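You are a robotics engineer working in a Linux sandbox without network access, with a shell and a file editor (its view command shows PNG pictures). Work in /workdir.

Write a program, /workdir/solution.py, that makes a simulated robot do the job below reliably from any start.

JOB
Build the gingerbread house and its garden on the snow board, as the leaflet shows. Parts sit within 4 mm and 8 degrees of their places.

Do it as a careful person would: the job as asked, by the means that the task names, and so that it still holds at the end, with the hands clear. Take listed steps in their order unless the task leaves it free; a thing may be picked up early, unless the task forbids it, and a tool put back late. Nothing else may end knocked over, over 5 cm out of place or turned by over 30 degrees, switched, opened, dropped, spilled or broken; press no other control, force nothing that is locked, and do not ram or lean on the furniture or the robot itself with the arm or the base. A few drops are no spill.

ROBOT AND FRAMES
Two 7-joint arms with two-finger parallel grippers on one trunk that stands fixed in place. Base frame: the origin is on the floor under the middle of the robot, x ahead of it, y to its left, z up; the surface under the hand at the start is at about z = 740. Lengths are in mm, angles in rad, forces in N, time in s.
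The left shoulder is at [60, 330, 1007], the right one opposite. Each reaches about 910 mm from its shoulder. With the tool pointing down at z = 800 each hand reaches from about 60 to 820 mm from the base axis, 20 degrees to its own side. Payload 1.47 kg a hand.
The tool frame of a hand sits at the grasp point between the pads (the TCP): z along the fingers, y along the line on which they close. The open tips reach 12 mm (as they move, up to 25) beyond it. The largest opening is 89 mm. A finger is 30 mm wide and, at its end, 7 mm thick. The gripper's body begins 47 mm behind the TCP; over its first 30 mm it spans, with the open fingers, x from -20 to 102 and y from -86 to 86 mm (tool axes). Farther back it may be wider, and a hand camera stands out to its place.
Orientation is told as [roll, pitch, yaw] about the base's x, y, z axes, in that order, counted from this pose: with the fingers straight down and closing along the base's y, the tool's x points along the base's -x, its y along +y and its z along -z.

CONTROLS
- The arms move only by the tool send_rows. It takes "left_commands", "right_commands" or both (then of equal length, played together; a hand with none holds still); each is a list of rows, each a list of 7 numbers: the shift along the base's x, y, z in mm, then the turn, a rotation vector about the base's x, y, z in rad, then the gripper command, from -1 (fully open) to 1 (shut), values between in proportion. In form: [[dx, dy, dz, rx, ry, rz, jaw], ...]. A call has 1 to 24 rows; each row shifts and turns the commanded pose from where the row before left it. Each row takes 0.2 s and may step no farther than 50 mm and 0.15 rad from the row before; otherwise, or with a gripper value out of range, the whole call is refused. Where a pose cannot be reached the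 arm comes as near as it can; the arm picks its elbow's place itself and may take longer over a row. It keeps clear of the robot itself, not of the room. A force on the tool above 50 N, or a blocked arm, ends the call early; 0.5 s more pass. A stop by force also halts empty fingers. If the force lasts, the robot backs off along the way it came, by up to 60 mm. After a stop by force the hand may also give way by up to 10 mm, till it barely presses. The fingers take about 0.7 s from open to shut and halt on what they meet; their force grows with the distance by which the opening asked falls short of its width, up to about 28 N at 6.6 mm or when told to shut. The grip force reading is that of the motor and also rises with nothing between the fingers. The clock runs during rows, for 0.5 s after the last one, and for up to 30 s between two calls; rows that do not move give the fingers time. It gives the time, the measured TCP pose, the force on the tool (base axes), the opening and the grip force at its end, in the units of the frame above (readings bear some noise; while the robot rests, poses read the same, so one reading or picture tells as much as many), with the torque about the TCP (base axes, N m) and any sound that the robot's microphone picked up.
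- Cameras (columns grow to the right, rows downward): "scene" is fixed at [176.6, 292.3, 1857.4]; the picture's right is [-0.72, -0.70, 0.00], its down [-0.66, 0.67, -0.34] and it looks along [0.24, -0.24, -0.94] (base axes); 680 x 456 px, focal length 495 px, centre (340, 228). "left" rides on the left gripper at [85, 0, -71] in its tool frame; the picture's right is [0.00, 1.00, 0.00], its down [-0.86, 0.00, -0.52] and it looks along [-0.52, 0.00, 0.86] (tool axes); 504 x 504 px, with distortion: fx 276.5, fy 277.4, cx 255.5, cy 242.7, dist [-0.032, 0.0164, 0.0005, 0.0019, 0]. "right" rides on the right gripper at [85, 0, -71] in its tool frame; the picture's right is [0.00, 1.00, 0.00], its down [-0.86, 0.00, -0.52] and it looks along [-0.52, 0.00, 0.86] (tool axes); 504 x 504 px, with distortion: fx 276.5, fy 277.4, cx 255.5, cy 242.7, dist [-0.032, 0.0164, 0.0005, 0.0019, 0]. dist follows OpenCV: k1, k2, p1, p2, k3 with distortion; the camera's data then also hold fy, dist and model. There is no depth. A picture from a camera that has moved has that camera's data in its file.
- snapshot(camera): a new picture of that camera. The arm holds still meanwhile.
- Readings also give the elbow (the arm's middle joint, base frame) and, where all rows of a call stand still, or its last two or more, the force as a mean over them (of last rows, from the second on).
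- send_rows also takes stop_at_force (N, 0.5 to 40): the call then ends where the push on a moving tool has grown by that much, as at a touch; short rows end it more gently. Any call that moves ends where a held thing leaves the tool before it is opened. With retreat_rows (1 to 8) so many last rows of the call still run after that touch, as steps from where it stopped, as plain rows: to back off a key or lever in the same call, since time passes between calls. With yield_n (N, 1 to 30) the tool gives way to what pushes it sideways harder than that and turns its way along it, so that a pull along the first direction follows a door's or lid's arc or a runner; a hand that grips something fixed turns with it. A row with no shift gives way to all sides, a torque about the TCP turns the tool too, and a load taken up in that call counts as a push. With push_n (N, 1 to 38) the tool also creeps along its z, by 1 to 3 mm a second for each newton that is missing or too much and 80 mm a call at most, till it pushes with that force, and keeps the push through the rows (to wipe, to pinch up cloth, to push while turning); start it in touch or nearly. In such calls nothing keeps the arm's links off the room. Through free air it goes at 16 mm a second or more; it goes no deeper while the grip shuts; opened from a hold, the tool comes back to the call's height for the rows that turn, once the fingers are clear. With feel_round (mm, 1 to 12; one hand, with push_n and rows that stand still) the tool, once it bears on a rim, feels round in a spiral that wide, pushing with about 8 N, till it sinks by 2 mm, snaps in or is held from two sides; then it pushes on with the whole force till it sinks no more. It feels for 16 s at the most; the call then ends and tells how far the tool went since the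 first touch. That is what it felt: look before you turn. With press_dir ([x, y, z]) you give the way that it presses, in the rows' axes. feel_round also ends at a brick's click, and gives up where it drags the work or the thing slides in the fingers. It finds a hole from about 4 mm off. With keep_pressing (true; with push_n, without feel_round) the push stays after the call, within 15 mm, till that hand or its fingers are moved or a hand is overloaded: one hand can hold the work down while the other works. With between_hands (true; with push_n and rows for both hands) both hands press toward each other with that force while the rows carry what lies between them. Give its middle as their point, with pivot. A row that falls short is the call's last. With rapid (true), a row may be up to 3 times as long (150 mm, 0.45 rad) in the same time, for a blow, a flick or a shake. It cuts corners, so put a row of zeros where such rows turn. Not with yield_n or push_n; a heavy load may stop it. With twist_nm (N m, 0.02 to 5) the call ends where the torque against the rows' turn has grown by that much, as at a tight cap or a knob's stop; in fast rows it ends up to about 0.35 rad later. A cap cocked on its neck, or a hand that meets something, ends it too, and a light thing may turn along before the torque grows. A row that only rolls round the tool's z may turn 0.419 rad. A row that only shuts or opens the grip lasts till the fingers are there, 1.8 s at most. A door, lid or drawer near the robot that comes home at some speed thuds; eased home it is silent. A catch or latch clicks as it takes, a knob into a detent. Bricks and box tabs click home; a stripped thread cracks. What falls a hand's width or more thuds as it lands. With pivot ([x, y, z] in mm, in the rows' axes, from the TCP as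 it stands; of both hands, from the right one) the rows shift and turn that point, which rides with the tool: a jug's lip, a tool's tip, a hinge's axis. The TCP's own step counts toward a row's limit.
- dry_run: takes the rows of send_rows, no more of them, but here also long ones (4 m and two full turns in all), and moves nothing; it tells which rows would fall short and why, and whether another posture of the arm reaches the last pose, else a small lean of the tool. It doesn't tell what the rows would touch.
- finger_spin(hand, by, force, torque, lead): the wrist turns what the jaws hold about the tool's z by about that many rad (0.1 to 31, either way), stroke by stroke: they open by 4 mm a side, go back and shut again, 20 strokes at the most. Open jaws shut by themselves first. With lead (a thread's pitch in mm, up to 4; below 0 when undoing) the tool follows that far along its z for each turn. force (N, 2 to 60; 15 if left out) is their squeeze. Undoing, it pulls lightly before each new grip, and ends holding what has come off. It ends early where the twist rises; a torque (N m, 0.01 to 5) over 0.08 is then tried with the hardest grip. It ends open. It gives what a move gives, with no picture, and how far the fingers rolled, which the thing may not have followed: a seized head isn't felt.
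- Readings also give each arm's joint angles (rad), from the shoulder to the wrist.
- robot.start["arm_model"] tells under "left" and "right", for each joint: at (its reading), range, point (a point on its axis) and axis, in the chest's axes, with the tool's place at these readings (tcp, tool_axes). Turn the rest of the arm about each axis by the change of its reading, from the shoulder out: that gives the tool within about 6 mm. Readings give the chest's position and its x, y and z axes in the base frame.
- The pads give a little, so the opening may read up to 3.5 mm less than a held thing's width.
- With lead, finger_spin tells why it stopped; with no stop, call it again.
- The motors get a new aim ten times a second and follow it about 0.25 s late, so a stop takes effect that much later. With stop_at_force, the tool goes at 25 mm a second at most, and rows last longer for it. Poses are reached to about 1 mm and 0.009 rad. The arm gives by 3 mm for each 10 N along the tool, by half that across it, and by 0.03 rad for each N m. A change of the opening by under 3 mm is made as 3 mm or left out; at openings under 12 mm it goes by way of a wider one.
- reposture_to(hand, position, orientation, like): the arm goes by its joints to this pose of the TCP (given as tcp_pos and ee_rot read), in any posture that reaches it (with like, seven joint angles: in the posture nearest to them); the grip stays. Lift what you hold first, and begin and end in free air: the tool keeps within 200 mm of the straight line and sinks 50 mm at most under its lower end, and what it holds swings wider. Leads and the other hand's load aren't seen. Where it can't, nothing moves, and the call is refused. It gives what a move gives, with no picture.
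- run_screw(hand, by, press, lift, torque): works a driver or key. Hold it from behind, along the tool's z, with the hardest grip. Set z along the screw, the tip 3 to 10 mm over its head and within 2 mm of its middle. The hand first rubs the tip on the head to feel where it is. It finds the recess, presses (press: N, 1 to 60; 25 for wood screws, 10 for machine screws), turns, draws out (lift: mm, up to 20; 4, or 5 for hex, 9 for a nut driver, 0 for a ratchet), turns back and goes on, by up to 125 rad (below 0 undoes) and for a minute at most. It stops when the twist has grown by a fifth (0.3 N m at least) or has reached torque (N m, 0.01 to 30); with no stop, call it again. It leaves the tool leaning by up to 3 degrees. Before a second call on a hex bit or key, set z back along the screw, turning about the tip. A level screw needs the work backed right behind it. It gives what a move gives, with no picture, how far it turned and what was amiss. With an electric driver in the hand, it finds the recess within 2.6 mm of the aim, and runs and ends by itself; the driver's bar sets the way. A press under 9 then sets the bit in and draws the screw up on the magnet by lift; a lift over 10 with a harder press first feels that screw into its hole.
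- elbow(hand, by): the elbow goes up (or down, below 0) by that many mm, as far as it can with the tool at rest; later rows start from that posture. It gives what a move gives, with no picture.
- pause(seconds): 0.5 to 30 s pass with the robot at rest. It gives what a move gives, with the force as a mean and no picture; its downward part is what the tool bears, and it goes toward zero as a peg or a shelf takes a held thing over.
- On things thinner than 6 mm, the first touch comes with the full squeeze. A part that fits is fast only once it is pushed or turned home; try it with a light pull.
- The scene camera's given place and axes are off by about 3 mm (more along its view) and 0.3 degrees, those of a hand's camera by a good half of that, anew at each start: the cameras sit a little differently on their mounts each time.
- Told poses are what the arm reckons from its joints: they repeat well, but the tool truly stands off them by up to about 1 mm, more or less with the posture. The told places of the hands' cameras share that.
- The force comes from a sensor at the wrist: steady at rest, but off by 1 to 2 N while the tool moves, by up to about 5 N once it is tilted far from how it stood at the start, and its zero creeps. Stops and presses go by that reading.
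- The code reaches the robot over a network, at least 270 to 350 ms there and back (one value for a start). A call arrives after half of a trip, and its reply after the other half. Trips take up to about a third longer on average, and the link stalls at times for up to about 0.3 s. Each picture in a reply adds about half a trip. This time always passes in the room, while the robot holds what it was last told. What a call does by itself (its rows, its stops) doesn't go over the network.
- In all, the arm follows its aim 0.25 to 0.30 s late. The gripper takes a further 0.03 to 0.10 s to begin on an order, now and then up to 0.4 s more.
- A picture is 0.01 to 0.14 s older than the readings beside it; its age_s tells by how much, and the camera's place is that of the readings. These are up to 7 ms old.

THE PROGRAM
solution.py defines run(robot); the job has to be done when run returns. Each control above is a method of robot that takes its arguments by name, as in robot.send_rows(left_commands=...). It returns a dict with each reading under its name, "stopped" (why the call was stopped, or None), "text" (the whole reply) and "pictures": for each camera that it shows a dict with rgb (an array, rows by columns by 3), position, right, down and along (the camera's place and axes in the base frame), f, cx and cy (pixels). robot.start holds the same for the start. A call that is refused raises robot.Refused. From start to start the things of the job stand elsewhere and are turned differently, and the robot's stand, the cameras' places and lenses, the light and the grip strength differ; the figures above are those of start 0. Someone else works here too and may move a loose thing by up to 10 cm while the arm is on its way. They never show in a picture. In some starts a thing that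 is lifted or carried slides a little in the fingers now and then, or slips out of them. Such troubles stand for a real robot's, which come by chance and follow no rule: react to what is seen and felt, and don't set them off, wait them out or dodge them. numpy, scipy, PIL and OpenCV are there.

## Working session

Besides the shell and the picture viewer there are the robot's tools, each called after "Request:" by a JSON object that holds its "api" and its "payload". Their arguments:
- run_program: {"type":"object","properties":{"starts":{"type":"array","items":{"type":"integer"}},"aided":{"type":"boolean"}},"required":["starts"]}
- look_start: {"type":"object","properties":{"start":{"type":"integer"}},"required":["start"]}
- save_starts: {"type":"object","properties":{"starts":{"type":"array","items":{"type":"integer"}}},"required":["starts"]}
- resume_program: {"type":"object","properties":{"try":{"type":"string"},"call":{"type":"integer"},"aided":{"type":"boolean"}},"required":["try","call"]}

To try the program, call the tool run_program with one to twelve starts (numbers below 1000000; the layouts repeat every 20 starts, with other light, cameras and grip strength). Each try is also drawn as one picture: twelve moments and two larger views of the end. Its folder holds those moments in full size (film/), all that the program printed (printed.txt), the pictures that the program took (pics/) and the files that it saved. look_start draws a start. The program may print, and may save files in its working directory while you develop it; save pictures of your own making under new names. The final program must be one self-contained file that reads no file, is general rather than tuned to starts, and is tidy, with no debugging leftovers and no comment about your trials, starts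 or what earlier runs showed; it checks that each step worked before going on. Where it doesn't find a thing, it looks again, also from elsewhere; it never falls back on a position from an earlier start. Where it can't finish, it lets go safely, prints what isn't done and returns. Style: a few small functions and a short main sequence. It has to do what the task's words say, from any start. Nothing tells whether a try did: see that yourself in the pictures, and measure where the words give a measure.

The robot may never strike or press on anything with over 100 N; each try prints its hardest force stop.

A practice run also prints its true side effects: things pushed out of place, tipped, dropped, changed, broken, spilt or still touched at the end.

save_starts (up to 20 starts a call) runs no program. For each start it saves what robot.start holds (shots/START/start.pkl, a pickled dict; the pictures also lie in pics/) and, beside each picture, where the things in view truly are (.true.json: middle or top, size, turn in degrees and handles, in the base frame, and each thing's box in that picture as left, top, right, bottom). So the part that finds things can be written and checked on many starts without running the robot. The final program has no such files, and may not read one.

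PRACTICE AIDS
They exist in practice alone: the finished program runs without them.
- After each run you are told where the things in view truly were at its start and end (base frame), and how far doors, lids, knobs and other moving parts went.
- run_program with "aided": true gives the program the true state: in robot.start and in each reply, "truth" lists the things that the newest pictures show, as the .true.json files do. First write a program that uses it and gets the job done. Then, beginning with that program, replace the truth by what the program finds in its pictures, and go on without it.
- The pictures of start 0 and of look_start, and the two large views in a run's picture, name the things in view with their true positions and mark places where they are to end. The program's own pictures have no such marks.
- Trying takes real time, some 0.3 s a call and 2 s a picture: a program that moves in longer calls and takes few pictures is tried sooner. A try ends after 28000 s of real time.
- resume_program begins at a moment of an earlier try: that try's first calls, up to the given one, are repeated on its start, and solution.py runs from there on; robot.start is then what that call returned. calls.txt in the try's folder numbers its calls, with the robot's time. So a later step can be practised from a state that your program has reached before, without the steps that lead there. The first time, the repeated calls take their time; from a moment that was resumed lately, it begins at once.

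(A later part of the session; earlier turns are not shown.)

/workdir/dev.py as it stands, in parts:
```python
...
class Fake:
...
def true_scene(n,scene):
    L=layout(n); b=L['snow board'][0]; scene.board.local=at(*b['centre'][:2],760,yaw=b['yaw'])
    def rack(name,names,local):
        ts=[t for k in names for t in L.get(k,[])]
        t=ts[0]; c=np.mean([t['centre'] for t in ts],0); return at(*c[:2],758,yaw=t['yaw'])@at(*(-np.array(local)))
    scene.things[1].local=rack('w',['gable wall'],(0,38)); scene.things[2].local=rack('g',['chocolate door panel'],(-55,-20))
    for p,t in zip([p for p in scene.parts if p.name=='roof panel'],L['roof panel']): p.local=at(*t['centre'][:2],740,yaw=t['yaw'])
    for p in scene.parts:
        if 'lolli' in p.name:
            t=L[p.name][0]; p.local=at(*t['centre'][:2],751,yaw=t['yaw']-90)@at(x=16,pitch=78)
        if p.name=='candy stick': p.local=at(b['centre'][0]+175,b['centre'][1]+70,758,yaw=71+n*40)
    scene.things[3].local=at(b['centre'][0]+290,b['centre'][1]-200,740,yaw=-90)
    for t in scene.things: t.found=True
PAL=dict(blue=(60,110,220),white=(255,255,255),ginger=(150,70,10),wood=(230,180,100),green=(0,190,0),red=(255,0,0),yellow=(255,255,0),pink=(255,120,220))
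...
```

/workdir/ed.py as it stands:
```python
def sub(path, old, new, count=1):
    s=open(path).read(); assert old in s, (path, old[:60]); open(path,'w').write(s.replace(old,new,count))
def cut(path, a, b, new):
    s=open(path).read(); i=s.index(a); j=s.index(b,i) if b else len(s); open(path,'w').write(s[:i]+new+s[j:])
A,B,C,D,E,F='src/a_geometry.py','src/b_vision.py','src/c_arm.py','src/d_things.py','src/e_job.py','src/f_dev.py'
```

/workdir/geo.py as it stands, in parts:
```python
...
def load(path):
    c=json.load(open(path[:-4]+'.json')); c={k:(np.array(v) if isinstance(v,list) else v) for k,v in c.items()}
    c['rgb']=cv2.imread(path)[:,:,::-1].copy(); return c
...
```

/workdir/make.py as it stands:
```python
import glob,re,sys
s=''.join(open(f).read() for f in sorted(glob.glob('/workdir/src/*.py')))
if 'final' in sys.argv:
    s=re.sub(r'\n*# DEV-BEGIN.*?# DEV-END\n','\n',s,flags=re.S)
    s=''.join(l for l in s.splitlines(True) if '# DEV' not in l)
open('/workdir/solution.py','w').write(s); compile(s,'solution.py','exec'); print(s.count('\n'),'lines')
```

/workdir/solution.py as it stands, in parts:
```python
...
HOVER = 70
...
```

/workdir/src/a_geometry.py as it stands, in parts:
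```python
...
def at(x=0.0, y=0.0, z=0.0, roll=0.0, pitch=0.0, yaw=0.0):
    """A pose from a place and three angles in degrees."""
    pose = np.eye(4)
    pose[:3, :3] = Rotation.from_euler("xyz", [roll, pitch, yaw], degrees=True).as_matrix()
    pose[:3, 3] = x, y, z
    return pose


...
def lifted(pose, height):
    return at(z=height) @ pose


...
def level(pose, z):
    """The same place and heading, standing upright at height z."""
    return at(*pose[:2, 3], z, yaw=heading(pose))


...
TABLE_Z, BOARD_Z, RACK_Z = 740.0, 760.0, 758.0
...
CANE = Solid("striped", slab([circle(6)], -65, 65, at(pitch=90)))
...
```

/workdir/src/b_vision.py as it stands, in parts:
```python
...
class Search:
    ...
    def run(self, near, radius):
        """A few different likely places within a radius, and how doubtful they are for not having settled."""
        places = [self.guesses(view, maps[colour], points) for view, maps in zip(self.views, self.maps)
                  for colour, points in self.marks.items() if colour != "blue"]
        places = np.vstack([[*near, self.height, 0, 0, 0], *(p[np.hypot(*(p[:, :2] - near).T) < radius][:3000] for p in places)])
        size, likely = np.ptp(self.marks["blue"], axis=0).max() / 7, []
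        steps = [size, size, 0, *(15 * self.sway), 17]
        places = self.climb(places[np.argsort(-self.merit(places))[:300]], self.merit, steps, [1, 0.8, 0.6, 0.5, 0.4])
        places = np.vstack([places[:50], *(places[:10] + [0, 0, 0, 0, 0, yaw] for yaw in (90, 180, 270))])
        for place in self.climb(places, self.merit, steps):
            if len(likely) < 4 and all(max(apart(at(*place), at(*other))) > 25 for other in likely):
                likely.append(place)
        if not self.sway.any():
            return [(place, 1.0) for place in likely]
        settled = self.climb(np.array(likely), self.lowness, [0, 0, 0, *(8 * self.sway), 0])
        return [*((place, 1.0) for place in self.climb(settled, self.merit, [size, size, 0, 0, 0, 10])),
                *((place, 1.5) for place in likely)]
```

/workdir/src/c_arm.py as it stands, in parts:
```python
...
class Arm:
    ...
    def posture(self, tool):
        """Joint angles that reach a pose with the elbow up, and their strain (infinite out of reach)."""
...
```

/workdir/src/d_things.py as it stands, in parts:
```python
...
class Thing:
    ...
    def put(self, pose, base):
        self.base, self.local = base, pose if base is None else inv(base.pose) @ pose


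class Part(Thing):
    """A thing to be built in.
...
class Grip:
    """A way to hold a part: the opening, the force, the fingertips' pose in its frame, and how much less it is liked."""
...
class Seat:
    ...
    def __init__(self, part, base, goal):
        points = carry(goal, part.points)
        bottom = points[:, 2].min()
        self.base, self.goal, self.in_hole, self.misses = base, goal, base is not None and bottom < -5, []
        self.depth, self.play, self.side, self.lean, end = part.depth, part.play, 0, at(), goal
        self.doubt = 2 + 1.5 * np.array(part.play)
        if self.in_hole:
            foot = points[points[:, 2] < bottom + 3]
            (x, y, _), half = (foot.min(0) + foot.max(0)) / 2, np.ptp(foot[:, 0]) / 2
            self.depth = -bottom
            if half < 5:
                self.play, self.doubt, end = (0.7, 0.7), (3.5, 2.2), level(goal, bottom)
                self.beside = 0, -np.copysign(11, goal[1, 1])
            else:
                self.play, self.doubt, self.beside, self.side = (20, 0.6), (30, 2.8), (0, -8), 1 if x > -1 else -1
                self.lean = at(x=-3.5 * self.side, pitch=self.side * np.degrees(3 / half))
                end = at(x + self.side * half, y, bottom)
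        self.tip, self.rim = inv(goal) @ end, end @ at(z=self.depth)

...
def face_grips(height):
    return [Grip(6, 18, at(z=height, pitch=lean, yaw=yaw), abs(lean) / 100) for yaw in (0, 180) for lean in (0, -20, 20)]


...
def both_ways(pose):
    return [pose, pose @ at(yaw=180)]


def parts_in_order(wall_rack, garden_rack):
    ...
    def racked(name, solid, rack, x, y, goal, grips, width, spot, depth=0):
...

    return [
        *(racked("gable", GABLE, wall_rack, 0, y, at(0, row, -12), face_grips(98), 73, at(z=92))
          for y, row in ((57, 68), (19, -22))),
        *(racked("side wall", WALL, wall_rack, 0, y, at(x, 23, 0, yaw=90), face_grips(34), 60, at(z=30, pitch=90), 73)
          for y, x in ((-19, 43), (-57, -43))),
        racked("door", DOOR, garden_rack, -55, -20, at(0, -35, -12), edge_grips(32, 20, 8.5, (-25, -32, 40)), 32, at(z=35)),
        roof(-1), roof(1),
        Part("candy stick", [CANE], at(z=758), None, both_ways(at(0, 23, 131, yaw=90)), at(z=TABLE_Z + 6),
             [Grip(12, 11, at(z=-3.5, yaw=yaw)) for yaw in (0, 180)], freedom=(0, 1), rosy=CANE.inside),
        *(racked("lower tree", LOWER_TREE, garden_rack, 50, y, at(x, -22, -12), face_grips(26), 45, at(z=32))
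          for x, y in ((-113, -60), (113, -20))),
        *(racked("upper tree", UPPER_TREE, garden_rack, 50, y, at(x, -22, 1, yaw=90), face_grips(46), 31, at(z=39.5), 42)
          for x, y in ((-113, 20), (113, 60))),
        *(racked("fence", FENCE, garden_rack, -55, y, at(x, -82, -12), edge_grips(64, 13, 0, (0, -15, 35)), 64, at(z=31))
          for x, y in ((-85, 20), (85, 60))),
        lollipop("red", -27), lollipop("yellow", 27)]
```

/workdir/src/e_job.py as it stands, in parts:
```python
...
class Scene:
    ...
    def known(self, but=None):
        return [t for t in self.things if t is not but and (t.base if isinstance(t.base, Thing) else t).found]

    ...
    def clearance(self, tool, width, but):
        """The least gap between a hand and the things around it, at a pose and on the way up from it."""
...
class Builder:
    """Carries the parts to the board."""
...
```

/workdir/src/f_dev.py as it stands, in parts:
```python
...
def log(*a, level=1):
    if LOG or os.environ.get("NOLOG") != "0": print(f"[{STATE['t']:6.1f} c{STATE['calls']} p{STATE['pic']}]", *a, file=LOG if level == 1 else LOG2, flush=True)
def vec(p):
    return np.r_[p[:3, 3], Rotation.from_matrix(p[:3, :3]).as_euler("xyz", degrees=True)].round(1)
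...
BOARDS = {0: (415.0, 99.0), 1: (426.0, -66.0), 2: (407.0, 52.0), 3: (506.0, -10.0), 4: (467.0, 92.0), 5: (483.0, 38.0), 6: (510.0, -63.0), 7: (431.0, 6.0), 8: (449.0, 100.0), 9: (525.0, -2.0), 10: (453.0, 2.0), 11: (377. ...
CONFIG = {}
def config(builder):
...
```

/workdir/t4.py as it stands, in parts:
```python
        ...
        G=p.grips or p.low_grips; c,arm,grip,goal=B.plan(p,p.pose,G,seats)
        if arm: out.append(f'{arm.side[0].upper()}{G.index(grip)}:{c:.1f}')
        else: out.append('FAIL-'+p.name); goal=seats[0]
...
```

```bash
cd /workdir; export OMP_NUM_THREADS=1; cat > t20.py <<'EOF'
from dev import *
n,idx=int(sys.argv[1]),int(sys.argv[2])
B=Builder(Fake(n)); true_scene(n,B.scene); board=B.scene.board.pose
for p in B.scene.parts[:idx]: p.put(board@p.goals[0],B.scene.board)
p=B.scene.parts[idx]; print(p.name,vec(p.pose),vec(board@p.goals[0]))
for arm in B.arms:
  for gi,grip in enumerate(p.grips or p.low_grips):
    out=[]
    for pose in [p.pose]+[board@g for g in p.goals[:2]]:
        tool=pose@grip.tool; j,s=arm.posture(tool); j2,s2=arm.posture(lifted(tool,HOVER))
        out.append(f'{s:.1f}/{s2:.1f} J4 {j[3]:.2f}/{j2[3]:.2f} gap {B.scene.clearance(tool,grip.width+8,p):.0f}')
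    print(arm.side,gi,' | '.join(out))
EOF
python3 t20.py 6 13; python3 t20.py 18 8; grep -E "plan (fence|lower)" runs/0*_start1{06,18}/log.txt | cut -c1-170
```

```text
fence [ 643.8 -312.1  747.     0.     0.   -80. ] [603.    9.8 748.    0.    0.   82. ]
left 0 inf/inf J4 0.80/0.80 gap 57 | 0.2/0.2 J4 1.49/1.45 gap 0 | 0.0/0.0 J4 1.49/1.44 gap 0
left 1 inf/inf J4 0.80/0.80 gap 55 | 0.1/0.1 J4 1.82/1.79 gap 0 | 0.3/0.5 J4 0.97/0.87 gap 20
left 2 inf/inf J4 0.86/0.80 gap 49 | inf/inf J4 0.80/0.80 gap 23 | 0.5/0.4 J4 2.10/2.07 gap 0
left 3 inf/inf J4 0.80/0.80 gap 57 | 0.0/0.0 J4 1.49/1.44 gap 0 | 0.2/0.2 J4 1.49/1.45 gap 0
left 4 inf/inf J4 0.80/0.80 gap 55 | 0.3/0.5 J4 0.97/0.87 gap 20 | 0.1/0.1 J4 1.82/1.79 gap 0
left 5 inf/inf J4 0.80/0.80 gap 49 | 0.5/0.4 J4 2.10/2.07 gap 0 | inf/inf J4 0.80/0.80 gap 23
right 0 0.0/0.0 J4 1.75/1.70 gap 57 | 0.1/0.1 J4 1.43/1.38 gap 0 | 0.0/0.0 J4 1.43/1.38 gap 0
right 1 0.0/0.0 J4 1.33/1.27 gap 55 | 0.1/0.1 J4 1.71/1.68 gap 0 | 0.2/0.4 J4 0.98/0.89 gap 20
right 2 0.2/0.4 J4 2.32/2.33 gap 49 | inf/inf J4 0.80/0.80 gap 23 | 0.3/0.2 J4 1.91/1.91 gap 0
right 3 0.7/0.7 J4 1.75/1.70 gap 57 | 0.0/0.0 J4 1.43/1.38 gap 0 | 0.1/0.1 J4 1.43/1.38 gap 0
right 4 0.5/0.5 J4 2.05/2.03 gap 55 | 0.2/0.4 J4 0.98/0.89 gap 20 | 0.1/0.1 J4 1.71/1.68 gap 0
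right 5 inf/inf J4 0.84/0.84 gap 49 | 0.3/0.2 J4 1.91/1.91 gap 0 | inf/inf J4 0.80/0.80 gap 23
lower tree [ 580. -245.  747.    0.    0.  -90.] [550.9 211.1 748.    0.    0.  -99. ]
left 0 inf/inf J4 0.80/0.80 gap 13 | 0.0/0.0 J4 2.10/2.05 gap 21 | 0.0/0.0 J4 2.10/2.05 gap 0
left 1 0.8/inf J4 0.81/0.73 gap 12 | 0.0/0.0 J4 2.08/2.04 gap 27 | 0.0/0.0 J4 2.02/1.97 gap 0
left 2 inf/inf J4 0.80/0.80 gap 12 | 0.1/0.0 J4 2.02/1.98 gap 0 | 0.0/0.0 J4 2.08/2.04 gap 25
left 3 inf/inf J4 0.80/0.80 gap 13 | 0.0/0.0 J4 2.10/2.05 gap 0 | 0.0/0.0 J4 2.10/2.05 gap 21
left 4 inf/inf J4 0.80/0.80 gap 12 | 0.0/0.0 J4 2.02/1.97 gap 0 | 0.0/0.0 J4 2.08/2.04 gap 27
left 5 0.8/inf J4 0.81/0.73 gap 12 | 0.0/0.0 J4 2.08/2.04 gap 25 | 0.1/0.0 J4 2.02/1.98 gap 0
right 0 0.0/0.0 J4 2.01/1.96 gap 13 | inf/inf J4 0.29/0.09 gap 21 | inf/inf J4 0.29/0.34 gap 0
right 1 0.0/0.0 J4 1.89/1.85 gap 12 | inf/inf J4 0.80/0.80 gap 27 | 0.1/0.1 J4 1.32/1.29 gap 0
right 2 0.0/0.0 J4 2.02/1.99 gap 12 | 0.1/0.1 J4 1.32/1.29 gap 0 | inf/inf J4 0.80/0.80 gap 25
right 3 0.0/0.0 J4 2.01/1.96 gap 13 | inf/inf J4 0.29/0.34 gap 0 | inf/inf J4 0.29/0.09 gap 21
right 4 0.0/0.0 J4 2.02/1.99 gap 12 | 0.1/0.1 J4 1.32/1.29 gap 0 | inf/inf J4 0.80/0.80 gap 27
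right 5 0.0/0.0 J4 1.89/1.85 gap 12 | inf/inf J4 0.80/0.80 gap 25 | 0.1/0.1 J4 1.32/1.29 gap 0
runs/015_start106/log.txt:[ 442.4 c271 p44]   plan lower tree: right cost 0.09 grip [  0.     0.    57.98   0.     0.   180.  ] goal [-113.  -22.  -12.    0.    0.  180.]
runs/015_start106/log.txt:[ 484.1 c296 p47]   plan lower tree: right cost 0.08 grip [  0.     0.    57.98   0.     0.   180.  ] goal [-113.  -22.  -12.    0.    0.  180.]
runs/015_start106/log.txt:[ 523.5 c319 p49]   plan lower tree: right cost 0.18 grip [  0.     0.    57.98   0.     0.   180.  ] goal [113. -22. -12.   0.   0.   0.]
runs/015_start106/log.txt:[ 716.3 c478 p85]   plan lower tree: right cost 0.19 grip [  0.     0.    57.98   0.     0.   180.  ] goal [113. -22. -12.   0.   0.   0.]
runs/015_start106/log.txt:[ 906.5 c619 p113]   plan fence: right cost 0.44 grip [ -0.     5.23  41.09   0.   -15.   -90.  ] goal [-85. -82. -12.   0.   0. 180.]
runs/015_start106/log.txt:[1031.1 c716 p134]   plan fence: right cost 0.43 grip [ -0.     5.23  41.09   0.   -15.   -90.  ] goal [-85. -82. -12.   0.   0. 180.]
runs/015_start106/log.txt:[1066.0 c743 p139]   plan fence: right cost 0.63 grip [ -0.     5.23  41.09   0.   -15.   -90.  ] goal [ 85. -82. -12.   0.   0. 180.]
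runs/017_start106/log.txt:[ 538.8 c294 p35]   plan lower tree: right cost 0.09 grip [  0.   0.  58.   0.   0. 180.] goal [-113.  -22.  -12.    0.    0.  180.]
runs/017_start106/log.txt:[ 776.3 c417 p51]   plan lower tree: right cost 0.09 grip [  0.   0.  58.   0.   0. 180.] goal [-113.  -22.  -12.    0.    0.  180.]
runs/017_start106/log.txt:[ 979.5 c524 p65]   plan lower tree: right cost 0.16 grip [  0.   0.  58.   0.   0. 180.] goal [113. -22. -12.   0.   0.  -0.]
runs/017_start106/log.txt:[1128.0 c607 p76]   plan fence: right cost 0.44 grip [ -0.    5.2  41.1   0.  -15.  -90. ] goal [-85. -82. -12.   0.   0. 180.]
runs/017_start106/log.txt:[1224.8 c657 p82]   plan fence: right cost 0.66 grip [ -0.    5.2  41.1   0.  -15.  -90. ] goal [ 85. -82. -12.   0.   0. 180.]
runs/018_start106/log.txt:[ 524.7 c287 p36]   plan lower tree: right cost 0.09 grip [  0.   0.  58.   0.   0. 180.] goal [-113.  -22.  -12.    0.    0.  180.]
runs/018_start106/log.txt:[ 579.3 c317 p40]   plan lower tree: right cost 0.17 grip [  0.   0.  58.   0.   0. 180.] goal [113. -22. -12.   0.   0.   0.]
runs/018_start106/log.txt:[ 752.0 c411 p53]   plan fence: right cost 0.45 grip [ -0.    5.2  41.1   0.  -15.  -90. ] goal [-85. -82. -12.   0.   0. 180.]
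runs/018_start106/log.txt:[ 859.2 c466 p58]   plan fence: right cost 0.81 grip [ -0.    5.2  41.1   0.  -15.  -90. ] goal [ 85. -82. -12.   0.   0. 180.]
runs/020_start106/log.txt:[1968.3 c1043 p73]   plan lower tree: right cost 0.11 grip 3 goal [-113.  -22.  -12.    0.    0.  180.]
runs/020_start106/log.txt:[2027.6 c1074 p77]   plan lower tree: right cost 0.21 grip 3 goal [113. -22. -12.   0.   0.   0.]
runs/020_start106/log.txt:[2208.8 c1168 p89]   plan fence: right cost 0.19 grip 0 goal [-85. -82. -12.   0.   0. 180.]
runs/020_start106/log.txt:[2268.5 c1199 p93]   plan fence: right cost 0.23 grip 0 goal [ 85. -82. -12.   0.   0. 180.]
runs/015_start118/log.txt:[ 736.2 c469 p87]   plan lower tree: left cost 0.53 grip [ -8.54   0.    56.48   0.    20.   180.  ] goal [-113.  -22.  -12.    0.    0.    0.]
runs/015_start118/log.txt:[ 777.2 c494 p91]   plan lower tree: right cost 0.16 grip [ 0.    0.   57.98  0.    0.    0.  ] goal [113. -22. -12.   0.   0. 180.]
runs/015_start118/log.txt:[ 920.5 c571 p103]   plan fence: right cost 0.71 grip [ -0.     5.23  41.09   0.   -15.   -90.  ] goal [-85. -82. -12.   0.   0. 180.]
runs/015_start118/log.txt:[ 962.5 c595 p107]   plan fence: right cost 1.04 grip [ -0.    -5.23  41.09   0.   -15.    90.  ] goal [ 85. -82. -12.  -0.   0.  -0.]
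```

```bash
cd /workdir; export OMP_NUM_THREADS=1; python3 - <<'EOF'
from ed import *
sub(D,'for lean in (0, -20, 20)]','for lean in (0, -20, 20, -32, 32)]')
sub(D,'(0, -15, 35))','(0, -8, -15, 35))')
EOF
python3 t4.py 6 18; grep -E "find (leaf|red|yell)|plan (red|yell)|== (red|yell)" runs/020_start117/log.txt | cut -c1-150; python3 t20.py 17 14
```

```text
6 [510. -63.  82.] L5:0.3 L5:0.1 L5:0.3 L5:0.4 R0:1.1 R2:0.4 L0:0.4 L1:1.2 R5:0.1 R5:0.2 R5:0.1 R5:0.1 R1:0.4 R1:0.7 R0:1.7 R0:0.8 6
18 [555.  96. -99.] L0:0.4 L0:0.1 L0:0.3 L0:0.2 R3:1.1 R2:0.4 L0:0.2 L1:0.5 L3:0.8 R0:0.2 R2:2.0 R0:0.1 R1:1.2 R5:1.0 FAIL-red lollipop (turn 0.8 n19 0.7 [ 640. -400.] 15s) FAIL-yellow lollipop (turn 0.7 n18 1.4 [ 460. -260.] 14s) 34
[  23.1 c14 p2]    find leaflet [819.5 -30.2 740.9  -0.    0.  -95.6] score 0.64 share 1.00
[  23.1 c14 p2]    find leaflet [818.5 -34.9 741.3   0.   -0.1 -96. ] score 0.60 share 0.95
[  23.1 c14 p2]    find red lollipop [ 748.3 -255.4  751.1    0.    78.    92. ] score 0.62 share 0.82
[  23.1 c14 p2]    find red lollipop [ 747.2 -260.5  751.    -0.    78.    84.9] score 0.76 share 0.64
[  23.1 c14 p2]    find yellow lollipop [ 353.4 -147.1  751.     0.    78.    57.1] score 0.94 share 0.97
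[  23.1 c14 p2]    find yellow lollipop [ 352.  -150.   751.    -0.    78.    56.5] score 0.90 share 0.95
[1044.4 c529 p61] == red lollipop
[1044.4 c529 p61]   plan red lollipop: right cost 2.45 grip 2 goal [-27. -80.  32.   0.   0.  15.]
[1050.0 c531 p61] == red lollipop
[1050.0 c531 p61]   plan red lollipop: right cost 2.45 grip 2 goal [-27. -80.  32.   0.   0.  15.]
[1054.5 c533 p61] == red lollipop
[1054.5 c533 p61]   plan red lollipop: right cost 2.45 grip 2 goal [-27. -80.  32.   0.   0.  15.]
[1059.1 c535 p61] == yellow lollipop
[1059.1 c535 p61]   plan yellow lollipop: left cost 1.19 grip 2 goal [ 27. -80.  32.   0.   0. 165.]
[1374.1 c681 p70] == yellow lollipop
[1374.1 c681 p70]   plan yellow lollipop: left cost 0.80 grip 1 goal [ 27. -80.  32.   0.   0.  45.]
[1496.8 c739 p73] == yellow lollipop
[1496.8 c739 p73]   plan yellow lollipop: left cost 0.47 grip 0 goal [ 27. -80.  32.   0.   0.  60.]
red lollipop [ 749.9 -255.1  751.     0.    78.    83. ] [546.   43.1 792.    0.    0.   95. ]
left 0 inf/inf J4 -0.09/0.84 gap 0 | 0.1/0.1 J4 1.37/1.30 gap 0 | 0.1/0.1 J4 1.21/1.13 gap 1
left 1 inf/inf J4 0.88/0.80 gap 0 | 0.1/0.2 J4 1.16/1.10 gap 0 | 0.5/0.9 J4 0.88/0.77 gap 2
right 0 inf/inf J4 0.01/-0.04 gap 0 | 0.1/0.1 J4 1.85/1.83 gap 0 | 0.1/0.0 J4 1.71/1.67 gap 1
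right 1 inf/inf J4 -0.04/0.27 gap 0 | 0.1/0.1 J4 1.88/1.87 gap 0 | 0.1/0.1 J4 1.71/1.69 gap 2
```

```bash
cd /workdir; export OMP_NUM_THREADS=1; python3 - <<'EOF'
import glob,re,json
out={}
for f in sorted(glob.glob('runs/0*/log.txt')):
    n=int(f.split('start')[1].split('/')[0])%20
    for name in ('leaflet','candy stick'):
        ls=[l for l in open(f) if f'find {name} [' in l and 'score' in l][:2]
        if ls:
            l=max(ls,key=lambda l:float(l.split('score')[1].split()[0])*float(l.split('share')[1].split()[0]))
            out.setdefault(n,{})[name]=[float(x) for x in l.split(name+' [')[1].split(']')[0].split()]
print(out); json.dump(out,open('known.json','w'))
from ed import *
sub('dev.py',"    for t in scene.things: t.found=True","""    K=json.load(open('/workdir/known.json')).get(str(n%20))
    if K: scene.things[3].local=at(*K['leaflet']); scene.parts[7].local=at(*K['candy stick'])
    for t in scene.things: t.found=True""")
EOF
python3 t4.py 17 18 9
```

```text
{5: {'leaflet': [731.7, -137.4, 739.7, -0.1, -0.2, -96.8], 'candy stick': [640.1, 135.2, 758.1, -0.0, -0.0, -73.5]}, 4: {'leaflet': [753.6, -78.4, 739.8, -0.0, 0.0, -98.3], 'candy stick': [650.8, 81.9, 757.9, 0.0, 0.0, -74.0]}, 8: {'leaflet': [767.9, -34.8, 740.8, -0.0, -0.1, -101.8], 'candy stick': [626.2, 217.8, 758.1, 0.0, 0.0, -75.9]}, 0: {'leaflet': [702.4, -103.8, 741.0, 0.1, 0.0, -91.7], 'candy stick': [589.4, 169.1, 758.0, -0.0, 0.0, -108.9]}, 1: {'leaflet': [752.5, -184.7, 739.8, -0.1, -0.1, -85.1], 'candy stick': [611.8, -93.6, 758.0, 0.0, 0.0, -68.2]}, 2: {'leaflet': [693.23, -154.75, 739.73, -0.06, -0.1, -101.34], 'candy stick': [584.48, 77.81, 757.9, -0.0, 0.01, -84.08]}, 3: {'leaflet': [805.4, -174.5, 739.9, -0.1, -0.1, -78.8], 'candy stick': [703.2, 73.7, 758.0, -0.0, 0.0, -60.7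]}, 6: {'leaflet': [728.2, -208.1, 739.9, -0.0, -0.1, -90.0], 'candy stick': [674.7, -61.0, 758.0, -0.0, -0.0, -79.9]}, 9: {'leaflet': [845.73, -118.84, 739.89, -0.06, -0.07, -84.88], 'candy stick': [724.04, 43.67, 758.01, -0.0, -0.0, -58.56]}, 11: {'leaflet': [695.8, -24.3, 740.3, -0.0, -0.0, -93.0], 'candy stick': [591.6, -0.3, 758.0, 0.0, 0.0, -69.0]}, 14: {'leaflet': [760.79, 24.88, 740.3, -0.09, 0.04, -92.75], 'candy stick': [685.4, 177.23, 757.92, -0.0, 0.0, -75.59]}, 17: {'leaflet': [819.5, -30.2, 740.9, -0.0, 0.0, -95.6], 'candy stick': [678.1, 135.1, 758.0, -0.0, 0.0, -67.7]}, 18: {'leaflet': [867.21, -60.92, 741.42, 0.03, -0.0, -78.89], 'candy stick': [753.65, 69.91, 757.95, 0.0, -0.0, -100.93]}, 7: {'leaflet': [646.8, -130.5, 740.1, -0.1, 0.0, -90.7], 'candy stick': [605.8, 5.9, 757.9, 0.0, 0.0, -90.8]}}
17 [464.  63.  95.] L6:1.0 L5:0.2 L0:0.3 L0:0.3 L3:0.9 R0:0.7 L0:0.4 L1:0.2 R5:0.1 R5:0.8 R5:0.1 R5:0.4 R1:0.4 L3:2.5 FAIL-red lollipop (turn 0.9 n2 0.5 [ 460. -340.] 10s) L1:1.3 15
18 [555.  96. -99.] L0:0.4 L0:0.1 L0:0.3 L0:0.2 R3:1.1 R2:0.4 L0:0.2 FAIL-candy stick L3:0.8 R0:0.2 R2:2.0 R0:0.1 R1:1.2 R5:1.0 FAIL-red lollipop (turn 0.8 n19 0.7 [ 640. -400.] 15s) FAIL-yellow lollipop (turn 0.7 n18 1.4 [ 460. -260.] 15s) 34
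9 [525.  -2. -73.] L7:0.5 L5:0.2 L5:0.3 L5:0.3 R2:1.7 R2:0.3 L0:0.4 FAIL-candy stick R5:0.2 R5:0.1 R5:0.2 R5:0.1 R1:0.6 R1:2.0 FAIL-red lollipop (turn 1.1 n17 0.1 [ 480. -440.] 14s) FAIL-yellow lollipop (turn 0.9 n19 0.6 [ 460. -380.] 16s) 33
```

```bash
cd /workdir; export OMP_NUM_THREADS=1; python3 t20.py 9 7; python3 t20.py 18 7; python3 t20.py 3 7; grep -A8 "== candy" runs/015_start118/log.txt runs/015_start109/log.txt | cut -c1-200 | head -30; grep -E "FAIL|STOP|dry" runs/020_start117/log.txt | cut -c1-300 | head
```

```text
candy stick [724.   43.7 758.    0.    0.  -58.6] [547.    4.7 891.    0.    0.   17. ]
left 0 inf/inf J4 0.53/0.35 gap 44 | 0.0/0.0 J4 1.62/1.49 gap 8 | 0.0/0.0 J4 1.62/1.49 gap 8
left 1 inf/inf J4 0.53/0.35 gap 44 | 0.0/0.0 J4 1.62/1.49 gap 8 | 0.0/0.0 J4 1.62/1.49 gap 8
right 0 inf/inf J4 0.84/0.80 gap 44 | 0.3/0.3 J4 1.60/1.46 gap 8 | 0.0/0.0 J4 1.60/1.46 gap 8
right 1 inf/inf J4 0.84/0.80 gap 44 | 0.0/0.0 J4 1.60/1.46 gap 8 | 0.3/0.3 J4 1.60/1.46 gap 8
candy stick [ 753.6   69.9  758.     0.     0.  -100.9] [577.7  92.4 891.    0.    0.   -9. ]
left 0 inf/inf J4 0.05/0.80 gap 44 | 0.3/0.3 J4 1.70/1.57 gap 8 | 0.0/0.0 J4 1.70/1.57 gap 8
left 1 inf/inf J4 0.04/0.80 gap 44 | 0.0/0.0 J4 1.70/1.57 gap 8 | 0.3/0.3 J4 1.70/1.57 gap 8
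right 0 inf/inf J4 0.81/0.80 gap 44 | 0.2/0.6 J4 1.09/0.85 gap 8 | 0.2/0.6 J4 1.09/0.85 gap 8
right 1 inf/inf J4 0.81/0.80 gap 44 | 0.2/0.6 J4 1.09/0.85 gap 8 | 0.2/0.6 J4 1.09/0.85 gap 8
candy stick [703.2  73.7 758.    0.    0.  -60.7] [528.8  -7.2 891.    0.    0.    7. ]
left 0 0.2/0.3 J4 1.03/0.97 gap 44 | 0.1/0.1 J4 1.67/1.53 gap 8 | 0.0/0.0 J4 1.66/1.53 gap 8
left 1 0.2/0.2 J4 1.03/0.97 gap 44 | 0.0/0.0 J4 1.66/1.53 gap 8 | 0.1/0.1 J4 1.67/1.53 gap 8
right 0 inf/inf J4 0.84/0.80 gap 44 | 0.1/0.1 J4 1.71/1.57 gap 8 | 0.0/0.0 J4 1.71/1.57 gap 8
right 1 inf/inf J4 0.84/0.80 gap 44 | 0.0/0.0 J4 1.71/1.57 gap 8 | 0.1/0.1 J4 1.71/1.57 gap 8
runs/015_start118/log.txt:[ 730.4 c467 p87] == candy stick
runs/015_start118/log.txt-[ 730.4 c467 p87]    FAIL no grip reaches both its place and its goal [('snow board', [555.0, 96.0, 750.0], -99.0, 0), ('gable wall', [625.0, 84.0, 815.0], 81.0, 0), ('gable 
runs/015_start118/log.txt:[ 736.2 c469 p87] == candy stick
runs/015_start118/log.txt-[ 736.2 c469 p87]    FAIL no grip reaches both its place and its goal [('snow board', [555.0, 96.0, 750.0], -99.0, 0), ('gable wall', [625.0, 84.0, 815.0], 81.0, 0), ('gable 
runs/015_start118/log.txt-[ 736.2 c469 p87] == lower tree
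runs/015_start118/log.txt-[ 736.2 c469 p87]   plan lower tree: left cost 0.53 grip [ -8.54   0.    56.48   0.    20.   180.  ] goal [-113.  -22.  -12.    0.    0.    0.]
runs/015_start118/log.txt-[ 742.9 c473 p88]    fit garden rack d [-0.19 -2.37 -0.29 -0.1   0.08  0.08] share 0.81 n 541 
runs/015_start118/log.txt-[ 742.9 c473 p88]    fit lower tree d [ 0.11  0.18  0.    0.24 -0.   -0.24] share 0.74 n 135 true: [-1.4 -0.2 -1.2] yaw -0 tilt 0/0
runs/015_start118/log.txt-[ 753.2 c478 p88]    grip 0.8 width 6.9 force 7.4
runs/015_start118/log.txt-[ 755.9 c480 p88]    grip 1.5 width 6.3 force 18.3
runs/015_start118/log.txt-[ 763.7 c484 p89]    fit snow board d [-0.33 -1.96 -0.53 -0.06  0.06 -0.06] share 1.00 n 300 
--
runs/015_start109/log.txt:[ 298.5 c185 p28] == candy stick
runs/015_start109/log.txt-[ 298.5 c185 p28]   plan candy stick: left cost 0.92 grip [  0.     0.    21.72   0.     0.   180.  ] goal [ -0.  23. 131.   0.   0.  90.]
runs/015_start109/log.txt-[ 313.1 c192 p29]    fit candy stick d [ 3.3   0.94  0.03  0.   -0.    0.12] share 0.75 n 237 true: -
runs/015_start109/log.txt-[ 321.2 c197 p29]    grip 0.8 width 11.9 force 7.7
runs/015_start109/log.txt-[ 327.7 c201 p30]    fit snow board d [ 1.41  0.19 -0.39 -0.01 -0.03  0.12] share 1.00 n 536 
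runs/015_start109/log.txt-[ 327.7 c201 p30]    hand candy stick d [ 0.   -0.   -0.   -0.   -0.   -0.05] sq 0.001 share 0.16 n 92 pinch 7.8 true: -
runs/015_start109/log.txt-[ 327.7 c201 p30]    wide candy stick d [ 1.41 -0.05  2.33 -0.26 -4.18 -0.26] share 0.30
runs/015_start109/log.txt-[ 331.6 c204 p31]    fit snow board d [ 0.29 -0.32  0.14 -0.01 -0.01  0.03] share 0.99 n 497 
runs/015_start109/log.txt-[ 331.6 c204 p31]    hand candy stick d [ 0.    0.   -0.    0.01  0.    0.37] sq 0.002 share 0.37 n 84 pinch 7.9 true: -
[ 120.4 c59 p7]    FAIL transfer the fingers met something on the way down 0.5 28.2
[ 120.4 c59 p7]    FAIL the fingers met something on the way down true: [ 2.6 -6.2  1.3] yaw 0 tilt 6/0
[ 438.7 c218 p24]    FAIL transfer the fingers missed it 0.0 14.7
[ 438.7 c218 p24]    FAIL the fingers missed it true: [ 1.1  2.3 -0.2] yaw -0 tilt 0/0
[1044.4 c530 p61]    dry run: left hand would fall short: row 1 (row 1: the arm is stretched; short by 9.0 mm and 0.0 rad; another posture of the arm reaches the last pose) [-0.22  1.    0.84  1.14 -0.32  1.81 -2.5 ] [-0.67 -0.57  0.    2.18  0.    1.53 -2.59]
[1050.0 c531 p61]    FAIL the left arm fell short by 9 mm and 0 degrees true: [ 0.8 -1.8  5.8] yaw 88 tilt 78/78
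[1050.0 c532 p61]    dry run: left hand would fall short: row 1 (row 1: the arm is stretched; short by 10.0 mm and 0.0 rad; another posture of the arm reaches the last pose) [ 0.07  1.02  0.75  0.42 -0.27  2.36 -2.51] [-0.67 -0.57  0.    2.18  0.    1.53 -2.59]
[1054.5 c533 p61]    FAIL the left arm fell short by 11 mm and 0 degrees true: [ 0.8 -1.8  5.8] yaw 88 tilt 78/78
[1054.5 c534 p61]    dry run: left hand would fall short: row 1 (row 1: the arm is stretched; short by 8.0 mm and 0.0 rad; another posture of the arm reaches the last pose) [ 0.08  0.97  0.57  0.48 -0.12  2.33 -2.56] [-0.67 -0.57  0.    2.18  0.    1.53 -2.59]
[1059.1 c535 p61]    FAIL the left arm fell short by 6 mm and 0 degrees true: [ 0.8 -1.8  5.8] yaw 88 tilt 78/78
```

```bash
cd /workdir; export OMP_NUM_THREADS=1; python3 - <<'EOF'
from ed import *
sub(D,'''        Part("candy stick", [CANE], at(z=758), None, both_ways(at(0, 23, 131, yaw=90)), at(z=TABLE_Z + 6),
             [Grip(12, 11, at(z=-3.5, yaw=yaw)) for yaw in (0, 180)], freedom=(0, 1), rosy=CANE.inside),
''','''        Part("candy stick", [CANE], at(z=758), None, [at(0, 23, 131, yaw=90) @ turn for turn in rolls], at(z=TABLE_Z + 6),
             [Grip(12, 11, turn @ at(z=-3.5), abs(turn[2, 1])) for turn in rolls], freedom=(0, 1), rosy=CANE.inside),
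''')
sub(D,'''    return [
        *(racked("gable"''','''    rolls = [at(roll=roll, yaw=yaw) for roll in (0, 20, -20) for yaw in (0, 180)]
    return [
        *(racked("gable"''')
sub(D,'''        self.depth, self.play, self.side, self.lean, end = part.depth, part.play, 0, at(), goal
''','''        self.depth, self.play, self.side, self.lean = part.depth, part.play, 0, at()
        end = goal if part.depth else level(goal, goal[2, 3])
''')
sub('t4.py',"if arm: out.append(f'{arm.side[0].upper()}{G.index(grip)}:{c:.1f}')","if arm: out.append(f'{arm.side[0].upper()}{G.index(grip)}:{c:.1f}'+(f'(tilt {np.degrees(np.arccos(-(goal.goal@grip.tool)[2,2])):.0f})' if p.name=='candy stick' else ''))")
EOF
python3 t4.py 18 9 3 > tmp/o1.txt & python3 t4.py 17 11 6 8 > tmp/o2.txt; wait; cat tmp/o1.txt tmp/o2.txt
```

```text
18 [555.  96. -99.] L0:0.4 L0:0.1 L0:0.3 L0:0.2 R3:1.1 R2:0.4 L0:0.2 L5:0.7(tilt 0) L3:0.8 R0:0.2 R2:2.0 R0:0.1 R1:1.2 R5:1.0 FAIL-red lollipop (turn 0.8 n19 0.7 [ 640. -400.] 14s) FAIL-yellow lollipop (turn 0.7 n18 1.4 [ 460. -260.] 14s) 34
9 [525.  -2. -73.] L7:0.5 L5:0.2 L5:0.3 L5:0.3 R2:1.7 R2:0.3 L0:0.4 R2:0.9(tilt 0) R5:0.2 R5:0.1 R5:0.2 R5:0.1 R1:0.6 R1:2.0 FAIL-red lollipop (turn 1.1 n17 0.1 [ 480. -440.] 13s) FAIL-yellow lollipop (turn 0.9 n19 0.6 [ 460. -380.] 17s) 34
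3 [506. -10. -83.] L0:0.2 L0:0.1 L0:0.3 L0:0.3 R0:1.4 L0:0.4 R2:0.3 L1:0.6(tilt 0) R5:0.2 R5:0.2 R5:0.2 R5:0.1 R1:0.6 R1:0.8 L0:1.4 R0:0.8 7
17 [464.  63.  95.] L6:1.0 L5:0.2 L0:0.3 L0:0.3 L3:0.9 R0:0.7 L0:0.4 L1:0.2(tilt 0) R5:0.1 R5:0.8 R5:0.1 R5:0.4 R1:0.4 L3:2.5 FAIL-red lollipop (turn 0.9 n2 0.5 [ 460. -340.] 11s) L1:1.3 17
11 [377.  68. 179.] L0:0.3 L0:0.1 L0:0.4 L0:0.3 L3:1.4 L2:0.4 L2:0.7 L1:0.3(tilt 0) R0:0.3 R0:0.4 R0:0.2 R0:0.3 R1:0.8 R1:0.8 L1:2.0 R1:1.9 9
6 [510. -63.  82.] L5:0.3 L5:0.1 L5:0.3 L5:0.4 R0:1.1 R2:0.4 L0:0.4 R0:0.3(tilt 0) R5:0.1 R5:0.2 R5:0.1 R5:0.1 R1:0.4 R1:0.7 R0:1.7 R0:0.8 6
8 [449. 100.  98.] L0:0.2 L0:0.1 L0:0.3 L0:0.3 L3:0.7 L0:0.6 R2:0.5 L1:0.2(tilt 0) R5:0.1 L9:0.9 R5:0.1 R5:1.0 R1:0.5 L3:2.1 R1:1.2 R0:1.7 7
```

```bash
cd /workdir; python3 make.py; for d in runs/015* runs/019* runs/020*; do echo $d $(stat -c %y $d/log.txt | cut -c12-19) $(stat -c %w $d | cut -c12-19) $(tail -1 $d/log.txt | cut -c1-22); done
```

```text
1388 lines
runs/015_start100 08:38:43 07:49:28 [1772.1 c1149 p216] EN
runs/015_start101 09:00:46 07:48:59 [2684.2 c1772 p323] EN
runs/015_start102 08:24:42 07:49:56 [1262.0 c802 p143] END
runs/015_start103 08:40:54 07:49:33 [1822.4 c1164 p229] EN
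runs/015_start106 08:26:16 07:48:53 [1232.7 c842 p156] END
runs/015_start109 08:17:13 07:48:58 [1009.5 c623 p99] END
runs/015_start111 08:40:30 07:49:31 [1880.6 c1233 p234] EN
runs/015_start114 08:30:09 07:49:58 [1398.5 c929 p175] END
runs/015_start117 08:43:07 07:49:27 [1792.8 c1218 p233] EN
runs/015_start118 08:23:22 07:48:53 [1256.7 c745 p128] END
runs/019_start100 11:39:58 11:36:30 [ 170.8 c96 p6] gri
runs/019_start101 11:39:54 11:36:31 [ 171.4 c98 p6] gri
runs/019_start103 11:39:26 11:36:08 [ 160.5 c94 p6] gri
runs/019_start104 11:39:59 11:36:09 [ 191.0 c108 p6] gr
runs/019_start105 11:39:23 11:36:09 [ 163.8 c93 p6] gri
runs/019_start107 11:39:27 11:36:09 [ 161.7 c89 p6] gri
runs/020_start100 12:57:52 12:18:22 [1612.5 c769 p91] END
runs/020_start101 13:15:12 12:18:08 [2183.9 c1111 p110] EN
runs/020_start106 13:32:32 12:18:20 [2600.9 c1359 p110] EN
runs/020_start108 13:20:15 12:18:07 [2128.7 c977 p90] END
runs/020_start111 13:37:56 12:18:07 [2788.3 c1379 p108] EN
runs/020_start117 13:12:24 12:18:07 [1816.0 c887 p83] END
```

```bash
cd /workdir; python3 - <<'EOF'
from ed import *
sub(F,'CONFIG = {}','CONFIG = {3: dict(only=[0,1,2,3], drop=[0,2]), 7: dict(only=[4,8,9,12], drop=[4,8,12]), 14: dict(only=[0,1,5,6,7], drop=[5,7]), 2: dict(only=[8,10,13,14,15], drop=[10,14])}')
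EOF
python3 make.py; rm -rf old/src_021; cp -r src old/src_021
```

```text
1388 lines
```

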